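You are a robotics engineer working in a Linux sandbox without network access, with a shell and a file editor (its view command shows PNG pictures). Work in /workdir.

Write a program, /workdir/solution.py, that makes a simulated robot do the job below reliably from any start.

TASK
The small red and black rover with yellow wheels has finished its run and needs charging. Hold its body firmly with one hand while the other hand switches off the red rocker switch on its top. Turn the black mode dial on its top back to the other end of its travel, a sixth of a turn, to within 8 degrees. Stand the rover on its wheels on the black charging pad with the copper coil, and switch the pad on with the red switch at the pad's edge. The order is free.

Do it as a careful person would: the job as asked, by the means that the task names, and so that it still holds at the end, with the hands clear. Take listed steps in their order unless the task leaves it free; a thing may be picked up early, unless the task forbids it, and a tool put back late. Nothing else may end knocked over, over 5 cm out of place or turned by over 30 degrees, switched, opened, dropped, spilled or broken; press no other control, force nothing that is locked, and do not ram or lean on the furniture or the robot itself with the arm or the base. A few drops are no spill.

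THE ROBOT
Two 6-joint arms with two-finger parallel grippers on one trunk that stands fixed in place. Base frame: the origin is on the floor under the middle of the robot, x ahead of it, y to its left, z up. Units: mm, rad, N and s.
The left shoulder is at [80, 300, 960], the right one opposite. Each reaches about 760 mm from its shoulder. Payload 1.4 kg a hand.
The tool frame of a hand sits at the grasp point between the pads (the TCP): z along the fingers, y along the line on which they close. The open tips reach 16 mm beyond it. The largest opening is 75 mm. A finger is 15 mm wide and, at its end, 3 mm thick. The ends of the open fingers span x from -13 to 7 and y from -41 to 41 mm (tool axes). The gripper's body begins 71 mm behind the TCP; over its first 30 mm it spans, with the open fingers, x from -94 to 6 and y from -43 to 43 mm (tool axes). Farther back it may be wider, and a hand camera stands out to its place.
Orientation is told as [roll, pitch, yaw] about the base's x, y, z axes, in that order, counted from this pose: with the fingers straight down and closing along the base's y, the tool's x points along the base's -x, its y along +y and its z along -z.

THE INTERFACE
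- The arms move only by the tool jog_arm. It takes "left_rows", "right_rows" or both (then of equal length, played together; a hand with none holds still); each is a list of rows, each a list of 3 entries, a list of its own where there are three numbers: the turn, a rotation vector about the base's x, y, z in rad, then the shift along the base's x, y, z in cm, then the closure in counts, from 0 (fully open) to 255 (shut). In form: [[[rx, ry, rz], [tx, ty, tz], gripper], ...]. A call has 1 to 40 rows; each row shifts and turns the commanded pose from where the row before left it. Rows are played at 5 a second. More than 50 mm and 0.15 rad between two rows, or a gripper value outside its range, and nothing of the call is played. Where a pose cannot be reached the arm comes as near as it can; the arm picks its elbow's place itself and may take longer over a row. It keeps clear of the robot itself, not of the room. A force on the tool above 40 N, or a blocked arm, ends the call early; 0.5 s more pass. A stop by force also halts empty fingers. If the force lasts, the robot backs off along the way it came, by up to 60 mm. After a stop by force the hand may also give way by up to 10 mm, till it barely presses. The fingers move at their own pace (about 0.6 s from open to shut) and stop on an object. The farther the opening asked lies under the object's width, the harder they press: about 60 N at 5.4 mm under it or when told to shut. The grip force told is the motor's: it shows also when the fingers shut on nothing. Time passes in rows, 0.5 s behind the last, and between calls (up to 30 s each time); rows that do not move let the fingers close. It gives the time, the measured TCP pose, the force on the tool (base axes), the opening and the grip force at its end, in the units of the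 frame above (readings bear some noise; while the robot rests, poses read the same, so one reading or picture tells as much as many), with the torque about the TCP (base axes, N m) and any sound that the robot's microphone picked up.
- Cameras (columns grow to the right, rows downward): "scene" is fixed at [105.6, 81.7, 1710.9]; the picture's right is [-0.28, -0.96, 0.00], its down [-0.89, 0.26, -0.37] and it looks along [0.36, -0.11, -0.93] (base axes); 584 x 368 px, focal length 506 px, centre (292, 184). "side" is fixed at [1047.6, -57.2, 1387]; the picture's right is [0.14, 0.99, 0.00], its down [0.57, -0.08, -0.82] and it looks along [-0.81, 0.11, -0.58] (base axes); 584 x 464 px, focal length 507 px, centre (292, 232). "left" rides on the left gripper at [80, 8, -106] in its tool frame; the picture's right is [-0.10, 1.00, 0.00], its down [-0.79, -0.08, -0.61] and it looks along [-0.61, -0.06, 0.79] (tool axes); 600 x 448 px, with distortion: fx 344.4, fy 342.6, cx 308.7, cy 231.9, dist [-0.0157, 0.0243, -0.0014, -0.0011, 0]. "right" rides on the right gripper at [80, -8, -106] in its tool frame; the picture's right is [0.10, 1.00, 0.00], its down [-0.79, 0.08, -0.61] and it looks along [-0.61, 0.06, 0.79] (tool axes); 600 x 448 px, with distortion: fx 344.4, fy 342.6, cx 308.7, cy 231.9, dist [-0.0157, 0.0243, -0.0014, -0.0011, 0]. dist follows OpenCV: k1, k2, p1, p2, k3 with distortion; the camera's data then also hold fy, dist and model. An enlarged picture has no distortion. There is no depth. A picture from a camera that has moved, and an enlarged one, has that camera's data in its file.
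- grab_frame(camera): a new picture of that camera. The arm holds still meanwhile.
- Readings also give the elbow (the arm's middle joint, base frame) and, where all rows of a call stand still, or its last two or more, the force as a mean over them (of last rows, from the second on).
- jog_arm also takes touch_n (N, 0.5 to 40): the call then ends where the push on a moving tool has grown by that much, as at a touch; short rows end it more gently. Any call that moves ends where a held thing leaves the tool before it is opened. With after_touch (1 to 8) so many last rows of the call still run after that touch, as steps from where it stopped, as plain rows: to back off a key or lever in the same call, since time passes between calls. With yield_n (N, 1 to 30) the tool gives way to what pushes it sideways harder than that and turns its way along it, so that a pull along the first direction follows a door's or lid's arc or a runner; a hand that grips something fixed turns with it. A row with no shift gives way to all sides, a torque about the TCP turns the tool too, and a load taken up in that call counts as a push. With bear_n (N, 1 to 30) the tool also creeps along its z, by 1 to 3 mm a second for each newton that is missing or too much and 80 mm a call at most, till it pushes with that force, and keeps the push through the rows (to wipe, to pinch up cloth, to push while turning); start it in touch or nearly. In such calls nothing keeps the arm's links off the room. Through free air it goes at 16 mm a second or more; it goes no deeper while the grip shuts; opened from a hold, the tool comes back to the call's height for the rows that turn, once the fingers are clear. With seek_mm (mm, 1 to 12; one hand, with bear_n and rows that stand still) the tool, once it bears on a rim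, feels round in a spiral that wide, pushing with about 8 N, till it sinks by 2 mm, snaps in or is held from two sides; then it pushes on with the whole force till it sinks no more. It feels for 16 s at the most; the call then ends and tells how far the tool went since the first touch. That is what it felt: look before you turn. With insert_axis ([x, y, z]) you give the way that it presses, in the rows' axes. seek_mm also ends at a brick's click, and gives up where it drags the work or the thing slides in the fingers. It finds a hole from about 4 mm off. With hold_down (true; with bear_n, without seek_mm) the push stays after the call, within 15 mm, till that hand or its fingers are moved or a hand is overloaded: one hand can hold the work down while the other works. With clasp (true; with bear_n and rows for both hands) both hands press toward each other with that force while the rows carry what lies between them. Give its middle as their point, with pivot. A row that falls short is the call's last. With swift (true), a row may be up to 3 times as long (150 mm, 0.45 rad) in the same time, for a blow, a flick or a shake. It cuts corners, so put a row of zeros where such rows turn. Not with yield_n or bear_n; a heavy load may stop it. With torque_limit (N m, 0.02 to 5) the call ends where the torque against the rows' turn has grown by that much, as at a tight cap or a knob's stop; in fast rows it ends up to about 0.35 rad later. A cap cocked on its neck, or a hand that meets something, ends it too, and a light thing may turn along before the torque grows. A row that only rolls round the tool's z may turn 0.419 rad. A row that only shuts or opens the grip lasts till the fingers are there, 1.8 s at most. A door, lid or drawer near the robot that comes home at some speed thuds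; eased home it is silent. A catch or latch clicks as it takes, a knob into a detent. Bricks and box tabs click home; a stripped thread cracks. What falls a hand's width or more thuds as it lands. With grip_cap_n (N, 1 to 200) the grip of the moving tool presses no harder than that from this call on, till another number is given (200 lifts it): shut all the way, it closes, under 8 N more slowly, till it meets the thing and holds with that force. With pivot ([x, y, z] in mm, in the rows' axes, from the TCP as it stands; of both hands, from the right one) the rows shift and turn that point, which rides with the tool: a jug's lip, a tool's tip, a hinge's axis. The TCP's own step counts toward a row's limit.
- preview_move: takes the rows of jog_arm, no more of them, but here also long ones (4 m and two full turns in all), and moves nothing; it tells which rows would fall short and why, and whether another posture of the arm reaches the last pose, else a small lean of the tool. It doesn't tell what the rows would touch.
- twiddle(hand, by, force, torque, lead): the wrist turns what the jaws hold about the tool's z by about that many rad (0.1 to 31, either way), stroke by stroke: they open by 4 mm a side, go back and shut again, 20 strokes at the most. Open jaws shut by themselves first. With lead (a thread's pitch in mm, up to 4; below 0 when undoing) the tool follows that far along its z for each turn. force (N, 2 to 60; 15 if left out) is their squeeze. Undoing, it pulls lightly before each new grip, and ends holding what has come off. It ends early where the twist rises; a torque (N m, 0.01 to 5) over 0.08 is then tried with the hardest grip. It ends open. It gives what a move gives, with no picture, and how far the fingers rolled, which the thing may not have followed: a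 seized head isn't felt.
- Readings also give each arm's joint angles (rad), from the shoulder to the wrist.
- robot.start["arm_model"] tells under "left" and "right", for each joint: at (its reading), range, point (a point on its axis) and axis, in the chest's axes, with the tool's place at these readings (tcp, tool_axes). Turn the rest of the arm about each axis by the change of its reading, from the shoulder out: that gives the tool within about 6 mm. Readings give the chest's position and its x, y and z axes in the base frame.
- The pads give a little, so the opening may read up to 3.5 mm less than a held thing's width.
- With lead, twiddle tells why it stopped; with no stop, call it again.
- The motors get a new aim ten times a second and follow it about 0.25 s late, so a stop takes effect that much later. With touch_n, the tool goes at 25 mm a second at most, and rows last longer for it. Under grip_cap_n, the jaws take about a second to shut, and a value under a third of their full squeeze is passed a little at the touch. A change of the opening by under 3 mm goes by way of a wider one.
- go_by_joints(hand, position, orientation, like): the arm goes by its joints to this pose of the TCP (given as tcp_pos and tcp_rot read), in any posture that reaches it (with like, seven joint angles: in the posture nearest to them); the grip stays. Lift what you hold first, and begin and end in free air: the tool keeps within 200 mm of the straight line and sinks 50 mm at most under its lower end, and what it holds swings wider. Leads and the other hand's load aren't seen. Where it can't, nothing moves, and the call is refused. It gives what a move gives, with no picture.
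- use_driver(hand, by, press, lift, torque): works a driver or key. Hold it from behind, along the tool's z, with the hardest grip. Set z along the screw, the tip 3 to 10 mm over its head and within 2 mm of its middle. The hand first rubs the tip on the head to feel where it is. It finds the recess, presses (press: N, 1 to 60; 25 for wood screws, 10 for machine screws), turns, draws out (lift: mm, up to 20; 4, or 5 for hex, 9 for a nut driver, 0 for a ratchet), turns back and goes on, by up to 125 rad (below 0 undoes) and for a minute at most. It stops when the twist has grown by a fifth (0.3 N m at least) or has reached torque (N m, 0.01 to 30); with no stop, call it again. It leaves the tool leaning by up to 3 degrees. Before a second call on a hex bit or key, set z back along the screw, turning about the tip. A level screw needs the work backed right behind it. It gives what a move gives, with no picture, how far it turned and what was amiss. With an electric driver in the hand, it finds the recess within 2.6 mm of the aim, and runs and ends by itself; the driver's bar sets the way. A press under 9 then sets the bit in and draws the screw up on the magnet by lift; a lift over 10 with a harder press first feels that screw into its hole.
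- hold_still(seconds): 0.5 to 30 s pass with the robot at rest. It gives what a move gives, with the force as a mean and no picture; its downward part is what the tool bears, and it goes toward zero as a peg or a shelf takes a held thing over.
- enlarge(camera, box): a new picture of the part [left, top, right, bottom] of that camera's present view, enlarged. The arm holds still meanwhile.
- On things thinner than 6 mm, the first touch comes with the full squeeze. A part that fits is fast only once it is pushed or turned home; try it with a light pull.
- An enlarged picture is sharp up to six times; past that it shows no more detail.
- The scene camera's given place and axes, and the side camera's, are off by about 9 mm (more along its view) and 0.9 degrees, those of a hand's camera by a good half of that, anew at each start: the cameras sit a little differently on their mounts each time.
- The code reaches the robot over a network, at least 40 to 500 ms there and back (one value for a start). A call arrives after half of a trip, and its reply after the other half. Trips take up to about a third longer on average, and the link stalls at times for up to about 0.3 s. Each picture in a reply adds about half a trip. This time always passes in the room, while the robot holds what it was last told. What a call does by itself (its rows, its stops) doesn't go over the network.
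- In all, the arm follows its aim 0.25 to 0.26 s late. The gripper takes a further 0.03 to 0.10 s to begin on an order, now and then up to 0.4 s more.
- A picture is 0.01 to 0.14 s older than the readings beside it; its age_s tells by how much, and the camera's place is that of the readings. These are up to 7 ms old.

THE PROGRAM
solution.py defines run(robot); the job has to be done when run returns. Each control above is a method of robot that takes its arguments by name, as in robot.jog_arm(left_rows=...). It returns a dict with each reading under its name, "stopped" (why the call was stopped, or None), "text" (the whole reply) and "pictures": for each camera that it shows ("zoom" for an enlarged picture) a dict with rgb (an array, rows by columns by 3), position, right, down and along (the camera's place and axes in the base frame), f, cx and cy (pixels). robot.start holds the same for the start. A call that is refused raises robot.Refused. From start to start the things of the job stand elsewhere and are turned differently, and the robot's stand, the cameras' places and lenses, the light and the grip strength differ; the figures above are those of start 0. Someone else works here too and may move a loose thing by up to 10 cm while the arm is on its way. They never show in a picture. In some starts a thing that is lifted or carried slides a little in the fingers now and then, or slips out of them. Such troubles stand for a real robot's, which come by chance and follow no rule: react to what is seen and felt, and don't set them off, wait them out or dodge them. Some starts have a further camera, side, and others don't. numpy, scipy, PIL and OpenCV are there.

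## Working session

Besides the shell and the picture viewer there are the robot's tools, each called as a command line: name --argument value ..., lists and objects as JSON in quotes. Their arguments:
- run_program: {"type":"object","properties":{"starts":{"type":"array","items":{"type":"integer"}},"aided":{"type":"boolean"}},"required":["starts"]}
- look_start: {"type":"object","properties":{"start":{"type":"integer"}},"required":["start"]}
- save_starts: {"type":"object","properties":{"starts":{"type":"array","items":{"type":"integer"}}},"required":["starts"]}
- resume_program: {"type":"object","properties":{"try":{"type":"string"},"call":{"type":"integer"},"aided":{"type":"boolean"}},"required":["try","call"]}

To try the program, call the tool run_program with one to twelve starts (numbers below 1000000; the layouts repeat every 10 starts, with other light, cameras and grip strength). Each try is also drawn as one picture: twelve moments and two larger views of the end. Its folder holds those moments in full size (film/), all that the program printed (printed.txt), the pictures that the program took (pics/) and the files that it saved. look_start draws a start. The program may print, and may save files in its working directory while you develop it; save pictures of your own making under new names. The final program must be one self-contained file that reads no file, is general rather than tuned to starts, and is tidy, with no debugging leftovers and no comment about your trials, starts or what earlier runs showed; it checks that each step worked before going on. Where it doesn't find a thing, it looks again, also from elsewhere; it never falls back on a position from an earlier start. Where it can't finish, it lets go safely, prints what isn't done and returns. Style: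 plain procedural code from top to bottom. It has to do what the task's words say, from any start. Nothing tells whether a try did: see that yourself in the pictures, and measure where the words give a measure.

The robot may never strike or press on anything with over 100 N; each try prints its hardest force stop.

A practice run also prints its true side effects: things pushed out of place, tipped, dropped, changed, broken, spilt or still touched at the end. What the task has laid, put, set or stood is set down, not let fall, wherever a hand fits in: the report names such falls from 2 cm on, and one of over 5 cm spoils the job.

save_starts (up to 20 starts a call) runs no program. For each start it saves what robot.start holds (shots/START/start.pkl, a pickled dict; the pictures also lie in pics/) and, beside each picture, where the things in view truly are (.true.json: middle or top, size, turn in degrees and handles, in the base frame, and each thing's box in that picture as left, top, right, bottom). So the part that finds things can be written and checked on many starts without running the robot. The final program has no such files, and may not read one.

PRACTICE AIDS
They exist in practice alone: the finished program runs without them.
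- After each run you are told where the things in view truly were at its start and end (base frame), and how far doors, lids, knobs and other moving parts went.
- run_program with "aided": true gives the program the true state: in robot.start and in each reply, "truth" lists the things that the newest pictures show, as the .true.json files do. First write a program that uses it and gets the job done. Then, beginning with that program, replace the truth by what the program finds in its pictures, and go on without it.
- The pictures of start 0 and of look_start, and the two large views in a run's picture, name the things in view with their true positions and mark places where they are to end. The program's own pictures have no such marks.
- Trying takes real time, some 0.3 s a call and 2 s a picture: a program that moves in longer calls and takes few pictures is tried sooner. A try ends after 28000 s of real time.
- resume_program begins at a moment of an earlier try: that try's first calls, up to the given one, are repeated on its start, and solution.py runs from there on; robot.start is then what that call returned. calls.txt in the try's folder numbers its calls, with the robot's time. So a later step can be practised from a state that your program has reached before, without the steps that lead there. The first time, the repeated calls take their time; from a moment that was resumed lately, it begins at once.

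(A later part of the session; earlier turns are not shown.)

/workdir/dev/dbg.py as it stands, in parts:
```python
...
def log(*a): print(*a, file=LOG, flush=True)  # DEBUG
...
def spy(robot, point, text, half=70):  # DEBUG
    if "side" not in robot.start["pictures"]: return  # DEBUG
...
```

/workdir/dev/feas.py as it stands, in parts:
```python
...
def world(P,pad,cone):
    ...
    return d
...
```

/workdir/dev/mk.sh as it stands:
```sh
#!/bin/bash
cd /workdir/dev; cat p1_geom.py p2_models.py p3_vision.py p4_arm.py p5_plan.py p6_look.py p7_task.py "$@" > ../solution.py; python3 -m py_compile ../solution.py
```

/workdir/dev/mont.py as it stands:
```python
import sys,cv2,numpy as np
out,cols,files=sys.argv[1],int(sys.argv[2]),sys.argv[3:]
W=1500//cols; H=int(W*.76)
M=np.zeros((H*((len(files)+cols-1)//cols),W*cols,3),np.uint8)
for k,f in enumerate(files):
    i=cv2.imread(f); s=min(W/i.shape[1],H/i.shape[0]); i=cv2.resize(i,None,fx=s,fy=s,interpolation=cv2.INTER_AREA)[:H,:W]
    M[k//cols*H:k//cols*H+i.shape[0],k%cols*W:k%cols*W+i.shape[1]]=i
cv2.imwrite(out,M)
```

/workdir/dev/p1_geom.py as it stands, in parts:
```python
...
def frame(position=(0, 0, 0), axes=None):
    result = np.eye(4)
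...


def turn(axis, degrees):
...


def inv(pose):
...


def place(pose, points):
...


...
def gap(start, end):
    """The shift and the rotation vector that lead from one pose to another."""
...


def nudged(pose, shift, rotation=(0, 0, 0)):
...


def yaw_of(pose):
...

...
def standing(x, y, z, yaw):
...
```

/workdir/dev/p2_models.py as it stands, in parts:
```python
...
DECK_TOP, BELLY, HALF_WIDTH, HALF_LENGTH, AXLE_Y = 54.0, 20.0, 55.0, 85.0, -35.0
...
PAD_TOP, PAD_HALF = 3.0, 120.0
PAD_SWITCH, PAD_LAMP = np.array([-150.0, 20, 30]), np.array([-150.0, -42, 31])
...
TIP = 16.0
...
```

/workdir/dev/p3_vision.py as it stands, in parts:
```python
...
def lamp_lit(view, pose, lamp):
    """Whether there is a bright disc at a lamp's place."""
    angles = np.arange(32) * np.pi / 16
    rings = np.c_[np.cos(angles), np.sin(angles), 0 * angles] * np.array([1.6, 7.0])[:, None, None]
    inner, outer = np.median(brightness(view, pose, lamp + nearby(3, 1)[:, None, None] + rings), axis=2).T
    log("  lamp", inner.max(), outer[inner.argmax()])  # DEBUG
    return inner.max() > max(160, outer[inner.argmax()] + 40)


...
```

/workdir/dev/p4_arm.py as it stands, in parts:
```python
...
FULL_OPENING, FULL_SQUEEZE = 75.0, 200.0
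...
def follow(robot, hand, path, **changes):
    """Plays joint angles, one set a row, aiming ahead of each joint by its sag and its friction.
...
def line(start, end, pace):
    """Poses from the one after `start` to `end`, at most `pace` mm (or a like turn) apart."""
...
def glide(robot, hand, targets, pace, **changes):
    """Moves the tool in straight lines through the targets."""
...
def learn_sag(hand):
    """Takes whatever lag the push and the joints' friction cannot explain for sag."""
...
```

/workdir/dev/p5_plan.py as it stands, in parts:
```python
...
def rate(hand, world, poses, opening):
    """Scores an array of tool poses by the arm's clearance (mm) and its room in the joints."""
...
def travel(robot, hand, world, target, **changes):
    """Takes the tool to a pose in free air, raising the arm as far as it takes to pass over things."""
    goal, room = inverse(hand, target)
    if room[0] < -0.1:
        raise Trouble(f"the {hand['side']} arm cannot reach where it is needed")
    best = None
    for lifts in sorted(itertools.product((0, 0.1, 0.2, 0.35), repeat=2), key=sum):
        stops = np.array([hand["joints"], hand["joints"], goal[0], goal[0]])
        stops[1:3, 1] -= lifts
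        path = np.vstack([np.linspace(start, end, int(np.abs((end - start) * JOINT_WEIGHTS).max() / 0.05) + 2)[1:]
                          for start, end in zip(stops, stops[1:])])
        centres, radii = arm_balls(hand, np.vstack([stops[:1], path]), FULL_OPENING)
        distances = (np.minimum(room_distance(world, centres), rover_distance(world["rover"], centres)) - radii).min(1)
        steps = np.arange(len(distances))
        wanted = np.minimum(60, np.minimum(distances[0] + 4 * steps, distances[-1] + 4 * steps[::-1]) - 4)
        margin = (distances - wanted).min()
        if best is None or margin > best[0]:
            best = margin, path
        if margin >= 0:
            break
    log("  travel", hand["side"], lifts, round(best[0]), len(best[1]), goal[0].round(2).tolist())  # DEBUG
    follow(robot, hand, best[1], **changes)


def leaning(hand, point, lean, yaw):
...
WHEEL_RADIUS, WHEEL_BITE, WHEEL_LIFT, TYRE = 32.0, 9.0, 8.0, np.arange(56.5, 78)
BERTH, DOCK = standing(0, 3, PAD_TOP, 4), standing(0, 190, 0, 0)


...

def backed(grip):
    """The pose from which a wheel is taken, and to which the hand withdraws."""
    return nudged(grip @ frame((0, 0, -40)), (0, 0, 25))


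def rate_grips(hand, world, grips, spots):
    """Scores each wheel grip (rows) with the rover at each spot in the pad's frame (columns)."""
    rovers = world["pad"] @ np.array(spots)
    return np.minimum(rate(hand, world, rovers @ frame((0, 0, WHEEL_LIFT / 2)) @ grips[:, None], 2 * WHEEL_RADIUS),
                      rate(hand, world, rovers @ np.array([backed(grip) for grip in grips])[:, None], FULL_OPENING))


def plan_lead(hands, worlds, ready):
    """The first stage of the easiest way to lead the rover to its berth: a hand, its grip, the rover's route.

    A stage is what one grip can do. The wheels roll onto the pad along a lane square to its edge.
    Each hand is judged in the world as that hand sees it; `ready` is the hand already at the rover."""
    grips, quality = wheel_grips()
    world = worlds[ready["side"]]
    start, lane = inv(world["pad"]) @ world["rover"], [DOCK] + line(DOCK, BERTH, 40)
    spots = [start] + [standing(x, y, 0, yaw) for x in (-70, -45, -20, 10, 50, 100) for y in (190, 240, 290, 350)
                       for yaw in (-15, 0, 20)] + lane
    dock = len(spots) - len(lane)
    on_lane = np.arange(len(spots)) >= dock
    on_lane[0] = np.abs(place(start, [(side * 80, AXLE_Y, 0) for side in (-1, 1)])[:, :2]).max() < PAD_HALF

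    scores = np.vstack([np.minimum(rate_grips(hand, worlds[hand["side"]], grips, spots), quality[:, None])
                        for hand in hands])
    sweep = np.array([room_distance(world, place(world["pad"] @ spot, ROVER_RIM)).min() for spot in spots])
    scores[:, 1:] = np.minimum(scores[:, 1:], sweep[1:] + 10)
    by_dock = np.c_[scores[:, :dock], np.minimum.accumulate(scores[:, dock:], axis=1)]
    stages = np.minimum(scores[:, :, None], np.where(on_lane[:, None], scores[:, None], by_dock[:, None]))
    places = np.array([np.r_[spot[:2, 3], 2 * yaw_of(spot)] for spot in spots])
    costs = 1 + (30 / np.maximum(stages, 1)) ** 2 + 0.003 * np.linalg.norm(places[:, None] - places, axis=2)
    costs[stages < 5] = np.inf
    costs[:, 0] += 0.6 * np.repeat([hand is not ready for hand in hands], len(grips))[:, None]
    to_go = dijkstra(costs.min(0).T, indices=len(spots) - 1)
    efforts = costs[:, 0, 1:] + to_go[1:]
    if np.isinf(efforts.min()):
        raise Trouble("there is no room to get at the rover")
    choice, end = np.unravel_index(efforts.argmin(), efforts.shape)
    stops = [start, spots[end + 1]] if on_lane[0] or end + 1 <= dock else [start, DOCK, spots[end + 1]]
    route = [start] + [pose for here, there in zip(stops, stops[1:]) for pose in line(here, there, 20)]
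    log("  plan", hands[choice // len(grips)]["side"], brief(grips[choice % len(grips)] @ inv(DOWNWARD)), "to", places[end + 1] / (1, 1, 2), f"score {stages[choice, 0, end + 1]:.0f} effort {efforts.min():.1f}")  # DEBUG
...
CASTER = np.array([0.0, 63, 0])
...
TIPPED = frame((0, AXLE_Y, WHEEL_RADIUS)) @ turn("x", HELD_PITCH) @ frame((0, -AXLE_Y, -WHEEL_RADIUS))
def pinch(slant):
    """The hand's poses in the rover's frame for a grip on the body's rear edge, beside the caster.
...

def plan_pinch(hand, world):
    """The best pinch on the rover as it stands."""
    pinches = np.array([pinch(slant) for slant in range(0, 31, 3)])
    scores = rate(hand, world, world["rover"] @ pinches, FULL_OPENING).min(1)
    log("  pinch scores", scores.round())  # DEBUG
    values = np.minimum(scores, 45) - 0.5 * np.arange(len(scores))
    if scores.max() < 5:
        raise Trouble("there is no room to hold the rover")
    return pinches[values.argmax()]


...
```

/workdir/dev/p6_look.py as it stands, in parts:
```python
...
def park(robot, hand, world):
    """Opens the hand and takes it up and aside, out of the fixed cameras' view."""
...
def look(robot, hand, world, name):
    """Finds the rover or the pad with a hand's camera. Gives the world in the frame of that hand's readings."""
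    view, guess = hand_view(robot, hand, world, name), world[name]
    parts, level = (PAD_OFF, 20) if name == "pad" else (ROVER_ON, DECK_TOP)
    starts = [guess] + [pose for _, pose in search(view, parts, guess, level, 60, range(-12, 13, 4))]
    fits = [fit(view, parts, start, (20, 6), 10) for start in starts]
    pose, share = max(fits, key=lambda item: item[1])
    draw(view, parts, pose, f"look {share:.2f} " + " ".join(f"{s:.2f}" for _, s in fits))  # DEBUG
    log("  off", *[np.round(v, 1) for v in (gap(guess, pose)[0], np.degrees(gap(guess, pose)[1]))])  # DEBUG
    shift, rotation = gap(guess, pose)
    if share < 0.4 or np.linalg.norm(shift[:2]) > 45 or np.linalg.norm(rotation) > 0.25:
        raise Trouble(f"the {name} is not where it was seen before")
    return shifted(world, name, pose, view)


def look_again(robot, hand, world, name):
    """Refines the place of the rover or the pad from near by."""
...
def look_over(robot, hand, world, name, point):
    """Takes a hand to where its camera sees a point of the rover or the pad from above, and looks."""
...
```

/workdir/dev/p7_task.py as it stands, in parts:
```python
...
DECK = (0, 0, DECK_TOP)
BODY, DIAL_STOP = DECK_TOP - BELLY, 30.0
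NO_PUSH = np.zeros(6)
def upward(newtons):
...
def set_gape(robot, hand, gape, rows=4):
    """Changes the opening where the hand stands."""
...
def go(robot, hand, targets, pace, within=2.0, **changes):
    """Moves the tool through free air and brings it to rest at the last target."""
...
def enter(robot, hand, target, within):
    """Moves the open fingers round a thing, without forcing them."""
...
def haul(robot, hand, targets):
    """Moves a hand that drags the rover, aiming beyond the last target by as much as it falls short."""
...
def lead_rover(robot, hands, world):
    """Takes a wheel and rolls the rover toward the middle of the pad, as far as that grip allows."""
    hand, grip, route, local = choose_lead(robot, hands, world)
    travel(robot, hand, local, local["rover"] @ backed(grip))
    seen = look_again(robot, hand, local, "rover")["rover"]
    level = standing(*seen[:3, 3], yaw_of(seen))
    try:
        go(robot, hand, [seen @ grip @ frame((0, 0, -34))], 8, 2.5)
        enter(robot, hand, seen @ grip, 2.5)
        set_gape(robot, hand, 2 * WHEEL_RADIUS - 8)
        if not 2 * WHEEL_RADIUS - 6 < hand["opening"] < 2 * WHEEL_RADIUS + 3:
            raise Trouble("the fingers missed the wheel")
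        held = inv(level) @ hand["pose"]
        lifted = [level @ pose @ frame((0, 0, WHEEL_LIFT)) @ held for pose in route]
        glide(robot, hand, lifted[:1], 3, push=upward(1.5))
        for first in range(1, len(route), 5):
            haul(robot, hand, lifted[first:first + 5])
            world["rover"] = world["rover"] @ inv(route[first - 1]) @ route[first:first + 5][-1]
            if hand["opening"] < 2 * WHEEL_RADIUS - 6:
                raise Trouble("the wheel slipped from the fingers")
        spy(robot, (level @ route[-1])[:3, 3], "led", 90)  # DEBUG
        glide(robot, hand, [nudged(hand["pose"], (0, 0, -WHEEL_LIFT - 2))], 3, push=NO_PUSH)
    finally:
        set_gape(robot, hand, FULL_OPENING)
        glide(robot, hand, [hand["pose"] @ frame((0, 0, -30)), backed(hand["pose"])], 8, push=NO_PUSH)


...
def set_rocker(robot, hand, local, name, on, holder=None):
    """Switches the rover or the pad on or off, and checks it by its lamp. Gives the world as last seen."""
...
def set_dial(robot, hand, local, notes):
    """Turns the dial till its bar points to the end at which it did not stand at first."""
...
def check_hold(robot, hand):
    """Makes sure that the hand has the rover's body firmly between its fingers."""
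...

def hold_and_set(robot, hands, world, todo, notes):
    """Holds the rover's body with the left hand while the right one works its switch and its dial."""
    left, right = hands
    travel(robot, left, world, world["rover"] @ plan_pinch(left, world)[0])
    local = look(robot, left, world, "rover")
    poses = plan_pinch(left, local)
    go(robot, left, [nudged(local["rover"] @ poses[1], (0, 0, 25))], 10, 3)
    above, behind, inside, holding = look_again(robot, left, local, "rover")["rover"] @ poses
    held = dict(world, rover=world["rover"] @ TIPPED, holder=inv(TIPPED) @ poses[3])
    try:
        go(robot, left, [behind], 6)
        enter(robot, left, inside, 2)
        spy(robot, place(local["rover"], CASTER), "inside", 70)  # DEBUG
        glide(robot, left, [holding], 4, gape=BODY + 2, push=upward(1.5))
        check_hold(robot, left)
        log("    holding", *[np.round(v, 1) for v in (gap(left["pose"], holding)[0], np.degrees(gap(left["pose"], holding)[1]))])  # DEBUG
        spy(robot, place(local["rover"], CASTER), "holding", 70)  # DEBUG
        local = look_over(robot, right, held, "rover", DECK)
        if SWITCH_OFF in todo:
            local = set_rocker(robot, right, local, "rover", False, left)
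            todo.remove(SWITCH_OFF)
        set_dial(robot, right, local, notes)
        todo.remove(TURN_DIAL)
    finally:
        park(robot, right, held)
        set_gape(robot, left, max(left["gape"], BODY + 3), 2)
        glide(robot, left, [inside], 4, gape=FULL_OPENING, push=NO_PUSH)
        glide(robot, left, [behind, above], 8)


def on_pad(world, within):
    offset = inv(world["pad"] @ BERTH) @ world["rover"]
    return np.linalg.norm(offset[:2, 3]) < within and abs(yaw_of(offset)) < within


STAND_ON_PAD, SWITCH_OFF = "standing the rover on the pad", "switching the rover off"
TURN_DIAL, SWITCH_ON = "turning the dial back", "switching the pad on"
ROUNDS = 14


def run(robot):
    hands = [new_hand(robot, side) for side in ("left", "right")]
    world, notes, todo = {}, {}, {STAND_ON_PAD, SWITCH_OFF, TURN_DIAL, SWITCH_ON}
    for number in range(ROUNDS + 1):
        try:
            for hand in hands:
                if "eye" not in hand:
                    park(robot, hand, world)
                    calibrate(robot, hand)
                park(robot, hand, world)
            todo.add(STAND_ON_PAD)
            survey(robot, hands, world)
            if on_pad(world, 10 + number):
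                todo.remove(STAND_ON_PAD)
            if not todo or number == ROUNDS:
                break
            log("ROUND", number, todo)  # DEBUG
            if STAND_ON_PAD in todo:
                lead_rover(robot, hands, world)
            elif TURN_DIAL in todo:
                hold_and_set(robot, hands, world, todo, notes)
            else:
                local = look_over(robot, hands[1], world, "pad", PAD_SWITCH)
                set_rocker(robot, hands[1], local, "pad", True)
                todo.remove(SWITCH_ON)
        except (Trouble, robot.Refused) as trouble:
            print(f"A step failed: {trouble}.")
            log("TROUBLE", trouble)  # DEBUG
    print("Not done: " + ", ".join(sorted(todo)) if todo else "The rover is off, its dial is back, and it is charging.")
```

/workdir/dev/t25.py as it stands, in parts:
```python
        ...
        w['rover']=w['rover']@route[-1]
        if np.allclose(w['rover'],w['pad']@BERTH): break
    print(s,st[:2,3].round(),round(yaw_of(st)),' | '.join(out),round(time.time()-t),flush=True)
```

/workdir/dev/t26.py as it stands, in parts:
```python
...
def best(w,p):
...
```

```bash
cd /workdir/dev; python3 - <<'E'
def sub(p,*pairs):
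    s=open(p).read()
    for a,b in pairs:
        assert s.count(a)==1,(p,a,s.count(a))
        s=s.replace(a,b)
    open(p,'w').write(s)
open('/workdir/dev/ed.py','w').write('''def sub(p,*pairs):
    s=open('/workdir/dev/'+p).read()
    for a,b in pairs:
        assert s.count(a)==1,(p,a,s.count(a))
        s=s.replace(a,b)
    open('/workdir/dev/'+p,'w').write(s)
def between(p,a,b,new):
    s=open('/workdir/dev/'+p).read(); i=s.index(a); j=s.index(b,i) if b else len(s)
    open('/workdir/dev/'+p,'w').write(s[:i]+new+s[j:])
''')
from ed import *
sub('p5_plan.py',
('''    follow(robot, hand, best[1], **changes)
''','''    follow(robot, hand, best[1], **changes)
    learn_sag(hand)
'''),
('''BERTH, DOCK = standing(0, 3, PAD_TOP, 4), standing(0, 190, 0, 0)
''','''# The rover's places in the pad's frame: before the pad, with only its caster off the pad, and over the coil.
DOCK, THRESHOLD, BERTH = standing(0, 190, 0, 0), standing(-5, 76, PAD_TOP, 4), standing(0, 3, PAD_TOP, 4)
'''),
('''def backed(grip):
    """The pose from which a wheel is taken, and to which the hand withdraws."""
    return nudged(grip @ frame((0, 0, -40)), (0, 0, 25))
''','''def approach(grip):
    """The poses over a wheel and next to it from which it is taken, with the fingertips well beside the deck."""
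    near = grip @ frame((0, 0, -34))
    across = place(near, (0, 0, TIP))[0]
    near = nudged(near, (np.copysign(max(0, 75 - abs(across)), across), 0, 0))
    return np.array([nudged(near @ frame((0, 0, -6)), (0, 0, 25)), near])
'''),
('np.array([backed(grip) for grip in grips])','np.array([approach(grip)[0] for grip in grips])'),
('lead the rover to its berth: a hand','lead the rover to the threshold: a hand'),
('line(DOCK, BERTH, 40)','line(DOCK, THRESHOLD, 40)'),
('''    costs = 1 + (30 / np.maximum(stages, 1)) ** 2 + 0.003 * np.linalg.norm(places[:, None] - places, axis=2)
    costs[stages < 5] = np.inf
''','''    lengths = np.linalg.norm(places[:, None] - places, axis=2)
    costs = 2 + (30 / np.maximum(stages, 1)) ** 2 + 0.003 * lengths
    costs[stages < 5] = np.inf
    costs[:, 0, :-1] += 4 * (lengths[0, :-1] < 25)
'''),
('''def plan_pinch(hand, world):
    """The best pinch on the rover as it stands."""
    pinches = np.array([pinch(slant) for slant in range(0, 31, 3)])
    scores = rate(hand, world, world["rover"] @ pinches, FULL_OPENING).min(1)
''','''def wheeling(world):
    """The move, in the rover's frame, that wheels it along an arc till it is abreast of its berth."""
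    offset = inv(world["pad"] @ BERTH) @ world["rover"]
    bend = turn("z", -yaw_of(offset) / 2)
    rise = PAD_TOP if offset[1, 3] > 50 else 0
    return frame((0, AXLE_Y, rise)) @ bend @ frame((0, -offset[1, 3], 0)) @ bend @ frame((0, -AXLE_Y, 0))


def plan_pinch(hand, world):
    """The best pinch on the rover, both where it stands and in its berth."""
    pinches = np.array([pinch(slant) for slant in range(0, 31, 3)])
    scores = rate(hand, world, world["rover"] @ np.hstack([pinches, wheeling(world) @ pinches]), FULL_OPENING).min(1)
'''))
sub('p7_task.py',
('rolls the rover toward the middle of the pad, as far','rolls the rover toward the pad, as far'),
('local["rover"] @ backed(grip))','local["rover"] @ approach(grip)[0])'),
('[seen @ grip @ frame((0, 0, -34))]','[seen @ approach(grip)[1]]'),
('[hand["pose"] @ frame((0, 0, -30)), backed(hand["pose"])]','list(hand["pose"] @ inv(grip) @ approach(grip)[::-1])'),
)
between('p7_task.py','def hold_and_set','STAND_ON_PAD, SWITCH_OFF','''def hold_and_set(robot, hands, world, todo, notes):
    """Takes the rover's body with the left hand, wheels it into its berth with the caster lifted,
    and holds it there while the right hand works its switch and its dial."""
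    left, right = hands
    travel(robot, left, world, world["rover"] @ plan_pinch(left, world)[0])
    local = look(robot, left, world, "rover")
    above, behind, inside, holding = plan_pinch(left, local)
    go(robot, left, [nudged(local["rover"] @ behind, (0, 0, 25))], 10, 3)
    rover, move = look_again(robot, left, local, "rover")["rover"], wheeling(world)
    try:
        go(robot, left, [rover @ behind], 6)
        enter(robot, left, rover @ inside, 2)
        spy(robot, place(rover, CASTER), "inside", 70)  # DEBUG
        glide(robot, left, [rover @ holding], 4, gape=BODY + 2, push=upward(1.5))
        check_hold(robot, left)
        log("    holding", *[np.round(v, 1) for v in (gap(left["pose"], rover @ holding)[0], np.degrees(gap(left["pose"], rover @ holding)[1]))])  # DEBUG
        level = standing(*rover[:3, 3], yaw_of(rover))
        rover, world["rover"] = level @ move @ inv(level) @ rover, world["rover"] @ move
        haul(robot, left, [rover @ holding])
        spy(robot, place(rover, CASTER), "holding", 70)  # DEBUG
        if TURN_DIAL in todo:
            held = dict(world, rover=world["rover"] @ TIPPED, holder=inv(TIPPED) @ holding)
            local = look_over(robot, right, held, "rover", DECK)
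            if SWITCH_OFF in todo:
                local = set_rocker(robot, right, local, "rover", False, left)
                todo.remove(SWITCH_OFF)
            set_dial(robot, right, local, notes)
            todo.remove(TURN_DIAL)
    finally:
        park(robot, right, world)
        set_gape(robot, left, max(left["gape"], BODY + 3), 2)
        glide(robot, left, [rover @ inside], 4, gape=FULL_OPENING, push=NO_PUSH)
        glide(robot, left, [rover @ behind, rover @ above], 8)


def in_berth(world):
    offset = inv(world["pad"] @ BERTH) @ world["rover"]
    return np.linalg.norm(offset[:2, 3]) < 22 and abs(yaw_of(offset)) < 20


def in_lane(world):
    """Whether the rover stands so that it can be wheeled into its berth."""
    offset = inv(world["pad"] @ BERTH) @ world["rover"]
    return abs((offset @ wheeling(world))[0, 3]) < 16 and -40 < offset[1, 3] < 100 and abs(yaw_of(offset)) < 15


''')
sub('p7_task.py',
('if on_pad(world, 10 + number):','if in_berth(world):'),
('''            if STAND_ON_PAD in todo:
                lead_rover(robot, hands, world)
            elif TURN_DIAL in todo:
                hold_and_set(robot, hands, world, todo, notes)
            else:
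                local = look_over(robot, hands[1], world, "pad", PAD_SWITCH)
                set_rocker(robot, hands[1], local, "pad", True)
                todo.remove(SWITCH_ON)
''','''            if todo == {SWITCH_ON}:
                local = look_over(robot, hands[1], world, "pad", PAD_SWITCH)
                set_rocker(robot, hands[1], local, "pad", True)
                todo.remove(SWITCH_ON)
            elif in_lane(world):
                hold_and_set(robot, hands, world, todo, notes)
            else:
                lead_rover(robot, hands, world)
'''))
E
sed -i "s/w\['pad'\]@BERTH/w['pad']@THRESHOLD/" t25.py; python3 t25.py 0; ./mk.sh dbg.py
```

```text
  plan right [-82.1 -35.   38.8] [ -0. -15.   0.] to [-5. 76.  4.] score 27 effort 4.3
0 [-57. 221.] 30  4
  plan left [-79.6 -35.   38.6] [ -0. -20.   0.] to [-5. 76.  4.] score 20 effort 5.2
1 [  4. 386.] 8  4
  plan left [ 70.9 -35.   38.3] [ -0. -25.   0.] to [-70. 240.  20.] score 33 effort 8.1
  plan right [-83.9 -36.1  38.5] [ 10. -20.   0.] to [-5. 76.  4.] score 19 effort 5.7
2 [-66. 295.] 12  9
  plan right [-79.6 -35.   38.6] [ -0. -20.   0.] to [-5. 76.  4.] score 20 effort 5.4
3 [ 58. 249.] 2  4
  plan left [ 75.1 -33.9  38.2] [-10. -25.  -0.] to [-70. 240.   0.] score 21 effort 9.0
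  plan right [-79.6 -35.   38.6] [ -0. -20.   0.] to [-5. 76.  4.] score 20 effort 5.4
4 [-71. 229.] -20  9
  plan left [-83.9 -33.9  38.5] [-10. -20.   0.] to [-5. 76.  4.] score 19 effort 5.2
5 [ 70. 275.] 38  4
  plan left [-76.1 -35.   38.1] [ -0. -30.   0.] to [ 50. 190.  20.] score 35 effort 6.8
  plan right [-82.1 -35.   38.8] [ -0. -15.   0.] to [-5. 76.  4.] score 27 effort 4.3
6 [157. 266.] -6  9
  plan left [-83.9 -33.9  38.5] [-10. -20.   0.] to [-5. 76.  4.] score 19 effort 5.5
7 [ 14. 376.] -18  4
  plan right [-79.6 -35.   38.6] [ -0. -20.   0.] to [-5. 76.  4.] score 20 effort 5.2
8 [-42. 204.] -2  4
  plan left [-83.9 -33.9  38.5] [-10. -20.   0.] to [-5. 76.  4.] score 19 effort 5.3
9 [ 11. 296.] 44  4
```

```bash
cd /workdir/dev; python3 - <<'E'
from ed import *
sub('p7_task.py',
('level = standing(*seen[:3, 3], yaw_of(seen))','level = frame(seen[:3, 3], world["rover"][:3, :3])'),
('level = standing(*rover[:3, 3], yaw_of(rover))','level = frame(rover[:3, 3], world["rover"][:3, :3])'))
E
./mk.sh dbg.py; cat > lg.sh <<'E'
#!/usr/bin/env python3
import sys,re,glob
for d in sys.argv[1:]:
    print('==',d); out=''
    for l in open(d+'/log.txt'):
        l=l.rstrip(); t=l.strip(); nums=lambda s:' '.join(str(round(float(x))) for x in re.findall(r'-?\d+\.\d*',s))
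        if t.startswith('survey'): print(out); out=''; print(' S rover',nums(t.split('rover')[1].split('[array')[0]),end=' ')
        elif t.startswith('TROUBLE'): out+='\n !! '+t
        elif t.startswith('plan'): out+=f"plan({t.split()[1]} {nums(t.split('score')[0])} sc {t.split('score')[1].split()[0]}) "
        elif re.match(r'shot \d+ (look|again|fingers|None|side)',t): w=t.split(); out+=f"#{w[1]}{w[2][0]}{w[3][1:]} "
        elif t.startswith('off'): out=out[:-1]+f"[{nums(t.split(']')[0])}] "
        elif t.startswith('lamp'): out+=f"lamp({nums(t)}) "
        elif re.match(r'dial -?\d',t): out+=f"dial({nums(t)}) "
        elif t.startswith('press'): out+=f"press{t.split()[1]}({nums(t)}) "
        elif t.startswith('unsettled') and max(abs(float(x)) for x in re.findall(r'-?\d+\.\d*',t))>3: out+=f"unsettled({nums(t)}) "
        elif t.startswith('haul') and max(abs(float(x)) for x in re.findall(r'-?\d+\.\d*',t))>18: out+=f"haul({nums(t.split(']')[0])}) "
        elif t.startswith('travel') and int(t.split(')')[1].split()[0])<-5: out+=f"travel({t.split()[1]} {t.split(')')[1].split()[0]}) "
        elif ' F [' in t:
            F=[float(x) for x in re.findall(r'-?\d+\.\d*',t.split(' F [')[1].split(']')[0])]
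            if sum(f*f for f in F)>18**2: out+=f"F{round(sum(f*f for f in F)**.5)} "
            if 'heard' in t and 'click' not in t: out+=f"<{t.split('heard')[1]}> "
    print(out)
E
```

```text
(no output)
```

run_program --starts '[10,11,12,14,16]'

```text
start 10: the program ran to its end; ended at 195 s after 95 calls; force stops 0; side effects: none; picture: runs/018_start10/film.png
truly, at the start (base frame, mm): rover middle [476.0, 116.0, 807.0], turned 30.0 degrees; rover power switch middle [465.0, 70.0, 836.0], turned to 12.0 degrees (shut -12.0, open 12.0); rover mode dial middle [453.0, 155.0, 844.0], turned to 60.0 degrees (shut 0.0, open 60.0); charging pad plate top [530.0, -100.0, 783.0], turned 0.0 degrees; charging pad power switch middle [380.0, -81.0, 812.0], turned to -12.0 degrees (shut -12.0, open 12.0); marker cone middle [392.0, 450.0, 824.0], turned 51.0 degrees; rover left wheel middle [550.0, 124.0, 812.0], turned to 0.0 degrees (shut 0.0, open 360.0); rover go button middle [520.0, 90.0, 838.0], slid to -0.0 (shut 0.0, open 3.0); rover right wheel middle [432.0, 56.0, 812.0], turned to 0.0 degrees (shut 0.0, open 360.0)
truly, at the end (base frame, mm): rover middle [532.0, -90.0, 810.0], turned 1.0 degrees; rover power switch middle [500.0, -126.0, 839.0], turned to -12.0 degrees (shut -12.0, open 12.0); rover mode dial middle [531.0, -44.0, 847.0], turned to 0.0 degrees (shut 0.0, open 60.0); charging pad plate top [530.0, -100.0, 783.0], turned 0.0 degrees; charging pad power switch middle [380.0, -79.0, 812.0], turned to 12.0 degrees (shut -12.0, open 12.0); marker cone middle [392.0, 450.0, 824.0], turned 51.0 degrees
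truly, parts that move: rover power switch turns from -12 (shut) to 12 (open) degrees: 12 at the start, -12 to 12 on the way, -12 at the end; rover mode dial turns from 0 (shut) to 60 (open) degrees: 60 at the start, -0 to 60 on the way, 0 at the end; charging pad power switch turns from -12 (shut) to 12 (open) degrees: -12 at the start, -12 to 12 on the way, 12 at the end; rover left wheel turns from 0 (shut) to 360 (open) degrees: 0 at the start, -0.1 to 392.9 on the way, 392.9 at the end; rover go button slides from 0 (shut) to 3 (open) mm: -0 at the start, -0 to -0 on the way, -0 at the end; rover right wheel turns from 0 (shut) to 360 (open) degrees: 0 at the start, 0 to 92.1 on the way, 91 at the end
The rover is off, its dial is back, and it is charging.

start 11: the program ran to its end; ended at 232 s after 106 calls; force stops 0; side effects: none; picture: runs/018_start11/film.png
truly, at the start (base frame, mm): rover middle [535.0, 281.0, 807.0], turned 8.0 degrees; rover power switch middle [507.0, 242.0, 836.0], turned to 12.0 degrees (shut -12.0, open 12.0); rover mode dial middle [529.0, 326.0, 844.0], turned to 60.0 degrees (shut 0.0, open 60.0); charging pad plate top [530.0, -100.0, 783.0], turned 0.0 degrees; charging pad power switch middle [380.0, -81.0, 812.0], turned to -12.0 degrees (shut -12.0, open 12.0); marker cone middle [510.0, 516.0, 824.0], turned 51.0 degrees; rover right wheel middle [472.0, 242.0, 812.0], turned to 0.0 degrees (shut 0.0, open 360.0)
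truly, at the end (base frame, mm): rover middle [530.0, -94.0, 810.0], turned 2.0 degrees; rover power switch middle [498.0, -130.0, 839.0], turned to -12.0 degrees (shut -12.0, open 12.0); rover mode dial middle [529.0, -48.0, 847.0], turned to 0.0 degrees (shut 0.0, open 60.0); charging pad plate top [530.0, -100.0, 783.0], turned 0.0 degrees; charging pad power switch middle [380.0, -79.0, 812.0], turned to 12.0 degrees (shut -12.0, open 12.0); marker cone middle [510.0, 516.0, 824.0], turned 51.0 degrees
truly, parts that move: rover power switch turns from -12 (shut) to 12 (open) degrees: 12 at the start, -12 to 12 on the way, -12 at the end; rover mode dial turns from 0 (shut) to 60 (open) degrees: 60 at the start, -0 to 60 on the way, 0 at the end; charging pad power switch turns from -12 (shut) to 12 (open) degrees: -12 at the start, -12 to 12 on the way, 12 at the end; rover right wheel turns from 0 (shut) to 360 (open) degrees: 0 at the start, 0 to 130.5 on the way, 129.2 at the end; rover go button slides from 0 (shut) to 3 (open) mm: -0 at the start, -0 to -0 on the way, -0 at the end; rover left wheel turns from 0 (shut) to 360 (open) degrees: 0 at the start, 0 to 524.3 on the way, 524.3 at the end
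The rover is off, its dial is back, and it is charging.

start 12: the program ran to its end; ended at 245 s after 126 calls; force stops 0; side effects: none; picture: runs/018_start12/film.png
truly, at the start (base frame, mm): rover middle [515.0, 190.0, 807.0], turned 12.0 degrees; rover power switch middle [490.0, 149.0, 836.0], turned to 12.0 degrees (shut -12.0, open 12.0); rover mode dial middle [505.0, 234.0, 844.0], turned to 60.0 degrees (shut 0.0, open 60.0); charging pad plate top [580.0, -100.0, 783.0], turned 0.0 degrees; charging pad power switch middle [430.0, -81.0, 812.0], turned to -12.0 degrees (shut -12.0, open 12.0); marker cone middle [449.0, 450.0, 824.0], turned 51.0 degrees; rover right wheel middle [455.0, 146.0, 812.0], turned to 0.0 degrees (shut 0.0, open 360.0); rover go button middle [549.0, 151.0, 838.0], slid to -0.0 (shut 0.0, open 3.0); rover left wheel middle [588.0, 175.0, 812.0], turned to 0.0 degrees (shut 0.0, open 360.0)
truly, at the end (base frame, mm): rover middle [574.0, -97.0, 810.0], turned 3.0 degrees; rover power switch middle [543.0, -133.0, 839.0], turned to -12.0 degrees (shut -12.0, open 12.0); rover mode dial middle [572.0, -51.0, 847.0], turned to 0.0 degrees (shut 0.0, open 60.0); charging pad plate top [580.0, -100.0, 783.0], turned 0.0 degrees; charging pad power switch middle [430.0, -79.0, 812.0], turned to 12.0 degrees (shut -12.0, open 12.0); marker cone middle [449.0, 450.0, 824.0], turned 51.0 degrees
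truly, parts that move: rover power switch turns from -12 (shut) to 12 (open) degrees: 12 at the start, -12 to 12 on the way, -12 at the end; rover mode dial turns from 0 (shut) to 60 (open) degrees: 60 at the start, -0 to 60 on the way, 0 at the end; charging pad power switch turns from -12 (shut) to 12 (open) degrees: -12 at the start, -12 to 12 on the way, 12 at the end; rover right wheel turns from 0 (shut) to 360 (open) degrees: 0 at the start, -4.6 to 33.3 on the way, 30.9 at the end; rover go button slides from 0 (shut) to 3 (open) mm: -0 at the start, -0 to -0 on the way, -0 at the end; rover left wheel turns from 0 (shut) to 360 (open) degrees: 0 at the start, -0.4 to 318 on the way, 318 at the end
The rover is off, its dial is back, and it is charging.

start 14: the program ran to its end; ended at 284 s after 125 calls; force stops 0; side effects: none; picture: runs/018_start14/film.png
truly, at the start (base frame, mm): rover middle [507.0, 74.0, 807.0], turned -20.0 degrees; rover power switch middle [464.0, 53.0, 836.0], turned to 12.0 degrees (shut -12.0, open 12.0); rover mode dial middle [523.0, 116.0, 844.0], turned to 60.0 degrees (shut 0.0, open 60.0); charging pad plate top [580.0, -150.0, 783.0], turned 0.0 degrees; charging pad power switch middle [430.0, -131.0, 812.0], turned to -12.0 degrees (shut -12.0, open 12.0); marker cone middle [510.0, 400.0, 824.0], turned 51.0 degrees; rover right wheel middle [433.0, 69.0, 812.0], turned to 0.0 degrees (shut 0.0, open 360.0); rover go button middle [515.0, 23.0, 838.0], slid to -0.0 (shut 0.0, open 3.0); rover left wheel middle [560.0, 22.0, 812.0], turned to 0.0 degrees (shut 0.0, open 360.0)
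truly, at the end (base frame, mm): rover middle [582.0, -150.0, 810.0], turned 4.0 degrees; rover power switch middle [551.0, -187.0, 839.0], turned to -12.0 degrees (shut -12.0, open 12.0); rover mode dial middle [579.0, -105.0, 847.0], turned to 0.0 degrees (shut 0.0, open 60.0); charging pad plate top [580.0, -150.0, 783.0], turned 0.0 degrees; charging pad power switch middle [430.0, -129.0, 812.0], turned to 12.0 degrees (shut -12.0, open 12.0); marker cone middle [510.0, 400.0, 824.0], turned 51.0 degrees
truly, parts that move: rover power switch turns from -12 (shut) to 12 (open) degrees: 12 at the start, -12 to 12 on the way, -12 at the end; rover mode dial turns from 0 (shut) to 60 (open) degrees: 60 at the start, -0 to 60 on the way, 0 at the end; charging pad power switch turns from -12 (shut) to 12 (open) degrees: -12 at the start, -12 to 12 on the way, 12 at the end; rover right wheel turns from 0 (shut) to 360 (open) degrees: 0 at the start, 0 to 34.6 on the way, 33.1 at the end; rover go button slides from 0 (shut) to 3 (open) mm: -0 at the start, -0 to -0 on the way, -0 at the end; rover left wheel turns from 0 (shut) to 360 (open) degrees: 0 at the start, 0 to 295 on the way, 295 at the end
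The rover is off, its dial is back, and it is charging.

start 16: the program ran to its end; ended at 253 s after 128 calls; force stops 0; side effects: none; picture: runs/018_start16/film.png
truly, at the start (base frame, mm): rover middle [686.0, 111.0, 807.0], turned -6.0 degrees; rover power switch middle [649.0, 80.0, 836.0], turned to 12.0 degrees (shut -12.0, open 12.0); rover mode dial middle [691.0, 156.0, 844.0], turned to 60.0 degrees (shut 0.0, open 60.0); charging pad plate top [530.0, -150.0, 783.0], turned 0.0 degrees; charging pad power switch middle [380.0, -131.0, 812.0], turned to -12.0 degrees (shut -12.0, open 12.0); marker cone middle [645.0, 400.0, 824.0], turned 51.0 degrees; rover right wheel middle [615.0, 89.0, 812.0], turned to 0.0 degrees (shut 0.0, open 360.0); rover go button middle [706.0, 63.0, 838.0], slid to -0.0 (shut 0.0, open 3.0); rover left wheel middle [750.0, 74.0, 812.0], turned to 0.0 degrees (shut 0.0, open 360.0)
truly, at the end (base frame, mm): rover middle [528.0, -147.0, 810.0], turned 4.0 degrees; rover power switch middle [497.0, -184.0, 839.0], turned to -12.0 degrees (shut -12.0, open 12.0); rover mode dial middle [525.0, -101.0, 847.0], turned to 0.0 degrees (shut 0.0, open 60.0); charging pad plate top [530.0, -150.0, 783.0], turned 0.0 degrees; charging pad power switch middle [380.0, -129.0, 812.0], turned to 12.0 degrees (shut -12.0, open 12.0); marker cone middle [645.0, 400.0, 824.0], turned 51.0 degrees; rover right wheel middle [462.0, -180.0, 815.0], turned to 122.4 degrees (shut 0.0, open 360.0); rover go button middle [555.0, -189.0, 841.0], slid to -0.0 (shut 0.0, open 3.0)
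truly, parts that move: rover power switch turns from -12 (shut) to 12 (open) degrees: 12 at the start, -12 to 12 on the way, -12 at the end; rover mode dial turns from 0 (shut) to 60 (open) degrees: 60 at the start, -0 to 60 on the way, 0 at the end; charging pad power switch turns from -12 (shut) to 12 (open) degrees: -12 at the start, -12 to 12 on the way, 12 at the end; rover right wheel turns from 0 (shut) to 360 (open) degrees: 0 at the start, 0 to 123.8 on the way, 122.4 at the end; rover go button slides from 0 (shut) to 3 (open) mm: -0 at the start, -0 to -0 on the way, -0 at the end; rover left wheel turns from 0 (shut) to 360 (open) degrees: 0 at the start, 0 to 293.5 on the way, 293.5 at the end
The rover is off, its dial is back, and it is charging.
```

```bash
cd /workdir; dev/lg.sh runs/018*
```

```text
== runs/018_start10
#0f.98 #1f.97 
 S rover -55 220 -4 -1 0 30 #4l.71[8 0 -2] plan(left -80 -35 39 0 -20 0 -5 76 4 sc 20) #5a.60[-3 -8 6] haul(5 -19 1) haul(-2 -20 2) 
 S rover -6 78 -2 -2 0 8 #9l.65[3 -11 -5] #10a.51[6 -9 0] #13l.81[-1 2 -8] #14a.73[1 -2 0] press2(-2 -1 -4) #16a.68[-1 1 1] lamp(48 34) #17a.58[4 0 -1] dial(-30 119) #18a.68[0 -1 0] #20a.69[-1 0 0] dial(29 131) 
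 S rover 2 16 3 0 0 2 #23l.88[3 0 -6] #24a.81[1 -3 1] press2(0 0 -4) #26a.82[0 2 0] lamp(215 52) 
 S rover 2 16 4 0 0 2 
== runs/018_start11
#0f.77 #1f.93 #2f.00 
 S rover 3 387 4 0 0 7 #5l.83[7 -1 7] plan(left -84 -34 38 -11 -20 4 -5 76 4 sc 19) #6a.59[-2 -3 4] 
 S rover -8 87 6 -1 0 6 #10l.63[2 -9 12] #11a.47[-2 -3 0] #14l.85[-1 -1 2] #15a.73[4 0 2] press2(1 -1 -3) #17a.68[0 0 0] lamp(89 54) #18a.69[-2 1 -3] dial(-29 141) #19a.66[1 -1 0] #21a.65[0 0 0] dial(30 135) 
 S rover -2 13 10 1 0 2 #24l.85[-4 -15 -1] #25a.86[4 2 1] press2(1 0 -2) #27a.80[0 1 0] lamp(255 81) 
 S rover -2 13 10 1 0 2 
== runs/018_start12
#0f.95 #1f.00 
 S rover -67 295 2 0 0 12 #4l.80[-24 1 -7] plan(left 71 -35 38 0 -25 0 -45 290 -15 sc 33) #5a.59[4 -4 5] 
 S rover -46 284 1 0 0 -14 #9l.78[-24 0 -7] plan(left -84 -34 38 -11 -20 4 -5 76 4 sc 19) #10a.59[2 -2 -3] haul(4 -18 4) 
 S rover -12 68 5 -2 0 4 #14l.68[-19 -8 -6] #15a.52[9 -2 2] #18l.88[-21 1 -3] #19a.64[1 -2 2] press2(-3 -2 -3) #21a.60[0 0 0] lamp(88 53) #22a.62[3 0 -3] dial(-31 118) #23a.63[0 0 0] #25a.63[0 0 0] dial(29 138) 
 S rover -8 10 8 1 0 3 #28l.78[-22 6 -5] #29a.79[2 -2 0] press2(0 1 -2) #31a.79[0 -1 1] lamp(254 69) 
 S rover -8 10 8 2 0 3 
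== runs/018_start14
#0f.92 #1f.98 
 S rover -72 229 1 0 0 -20 #4l.80[-13 -10 -4] plan(left 75 -34 38 -11 -25 5 -70 240 0 sc 21) #5a.54[6 1 4] unsettled(1 -1 9 0 0 0) 
 S rover -76 240 0 0 0 0 #9l.72[-12 -9 -3] plan(right -80 -35 39 0 -20 0 -5 76 4 sc 15) #10l.69[-3 -6 6] plan(right -80 -35 39 0 -20 0 -5 76 4 sc 15) #11a.64[-1 0 0] 
 S rover -7 72 5 -2 0 6 #15l.72[-7 -12 2] #16a.53[4 3 1] #19l.83[-3 -11 2] #20a.59[0 -2 0] press2(-1 -2 -2) #22a.56[-1 0 0] lamp(66 48) #23a.55[4 0 -1] dial(-29 123) #24a.56[1 -2 0] #26a.53[-1 1 0] dial(28 142) 
 S rover 1 5 5 0 0 4 #29l.86[-5 -6 4] #30a.82[-1 -2 -1] press2(3 2 -2) #32a.81[0 1 0] lamp(248 65) 
 S rover 1 5 4 0 -1 4 
== runs/018_start16
#0f.97 #1f.00 
 S rover 159 267 -5 0 0 -6 #4l.67[4 13 -20] plan(left -76 -35 38 0 -30 0 50 190 20 sc 35) #5a.55[1 -1 0] 
 S rover 45 190 -3 -1 1 21 #9l.80[5 12 -20] plan(right -82 -35 39 0 -15 0 -5 76 4 sc 27) #10l.73[16 38 -5] plan(right -82 -35 39 0 -15 0 -5 76 4 sc 27) #11a.68[-2 1 -1] unsettled(0 0 -6 0 0 0) 
 S rover -9 83 0 -3 0 5 #15l.66[8 11 -18] #16a.48[0 3 -3] #19l.83[19 28 -14] #20a.78[-2 -6 -3] press2(0 0 -5) #22a.74[-1 0 0] lamp(63 41) #23a.74[1 6 -2] dial(-29 137) #24a.75[0 1 0] #26a.75[1 -4 0] dial(29 141) 
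 S rover -2 8 1 -1 0 3 #29l.85[16 34 -8] #30a.86[-6 -2 -8] press2(0 0 -2) #32a.83[0 -1 1] lamp(227 61) 
 S rover -2 8 1 0 0 4 
```

```bash
cd /workdir/runs; python3 ../dev/mont.py /workdir/dev/m.png 4 018_start10/dbg_{09,10,11,12}.jpg 018_start12/dbg_{14,15,16,17}.jpg 018_start16/dbg_{15,16,17,18}.jpg 018_start11/dbg_{10,11,12,13}.jpg; grep -h "holding \[\|pinch" 018*/log.txt | cut -c1-120
```

```text
  pinch scores [16. 28. 40. 52. 50. 45. 40. 35. 31. 28. 26.]
  pinch scores [28. 41. 54. 56. 50. 45. 40. 35. 31. 28. 26.]
    holding [ 0.5  5.1 -2.5] [0.4 0.  0.2]
  shot 12 holding [0. 0. 0.] [0. 0. 0.]
  pinch scores [ 5. 16. 27. 39. 52. 50. 45. 40. 36. 32. 29.]
  pinch scores [10. 22. 34. 47. 56. 50. 45. 40. 36. 32. 29.]
    holding [-1.6  5.  -0.5] [0.3 0.1 0.6]
  shot 13 holding [0. 0. 0.] [0. 0. 0.]
  pinch scores [-260. -260. -260. -260.   41.   50.   45.   40.   36.   32.   29.]
  pinch scores [-260. -260.   12.   42.   55.   50.   45.   40.   36.   32.   29.]
    holding [-0.6  3.2  0.4] [-0.2 -0.1  0. ]
  shot 17 holding [0. 0. 0.] [0. 0. 0.]
  pinch scores [-260. -260. -260. -260.   17.   48.   45.   40.   36.   33.   30.]
  pinch scores [-260. -260. -260. -260.  -12.   39.   45.   40.   36.   33.   30.]
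    holding [0.1 1.8 2.3] [ 0.1 -0.4 -0. ]
  shot 18 holding [0. 0. 0.] [0. 0. 0.]
  pinch scores [34. 46. 59. 62. 56. 50. 45. 40. 36. 32. 29.]
  pinch scores [20. 32. 45. 59. 56. 50. 45. 40. 36. 32. 29.]
    holding [-0.7  4.  -0.7] [-0.1  0.4  0. ]
  shot 18 holding [0. 0. 0.] [0. 0. 0.]
```

View /workdir/dev/m.png

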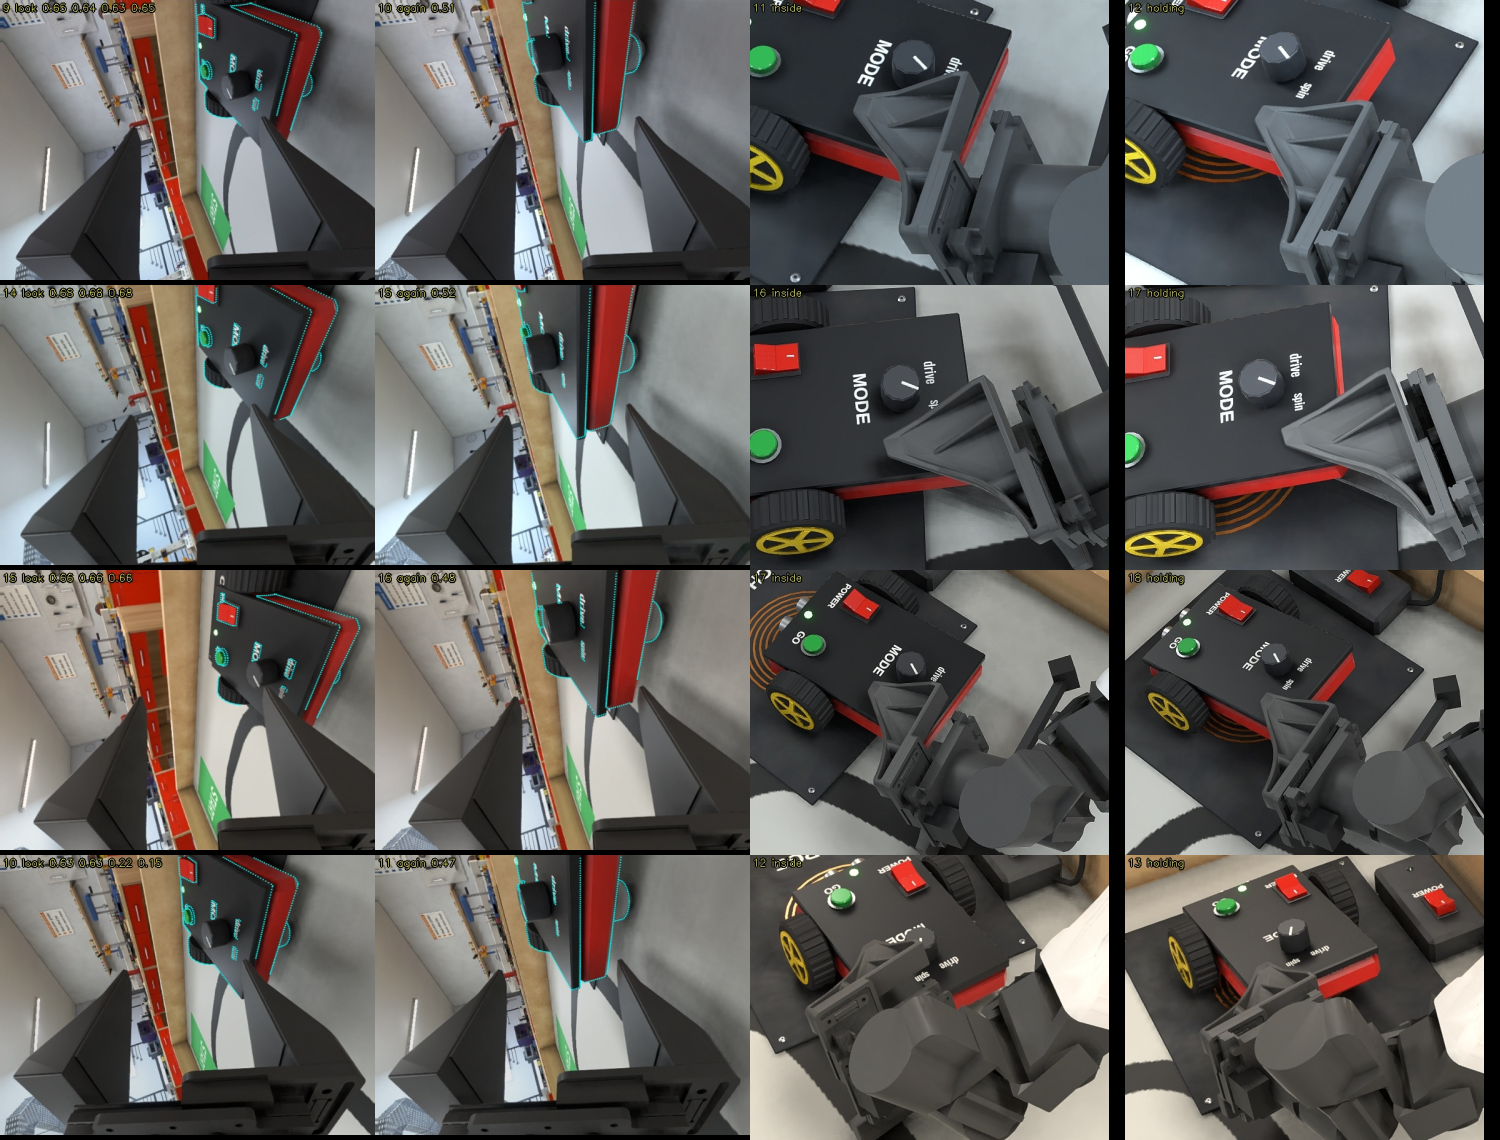

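```bash
cd /workdir/dev; sed -i 's/np.linalg.norm(shift\[:2\]) > 45/np.linalg.norm(shift[:2]) > 60/' p6_look.py; sed -i 's/inner.max() > max(160,/inner.max() > max(145,/' p3_vision.py; ./mk.sh dbg.py
```

```text
(no output)
```

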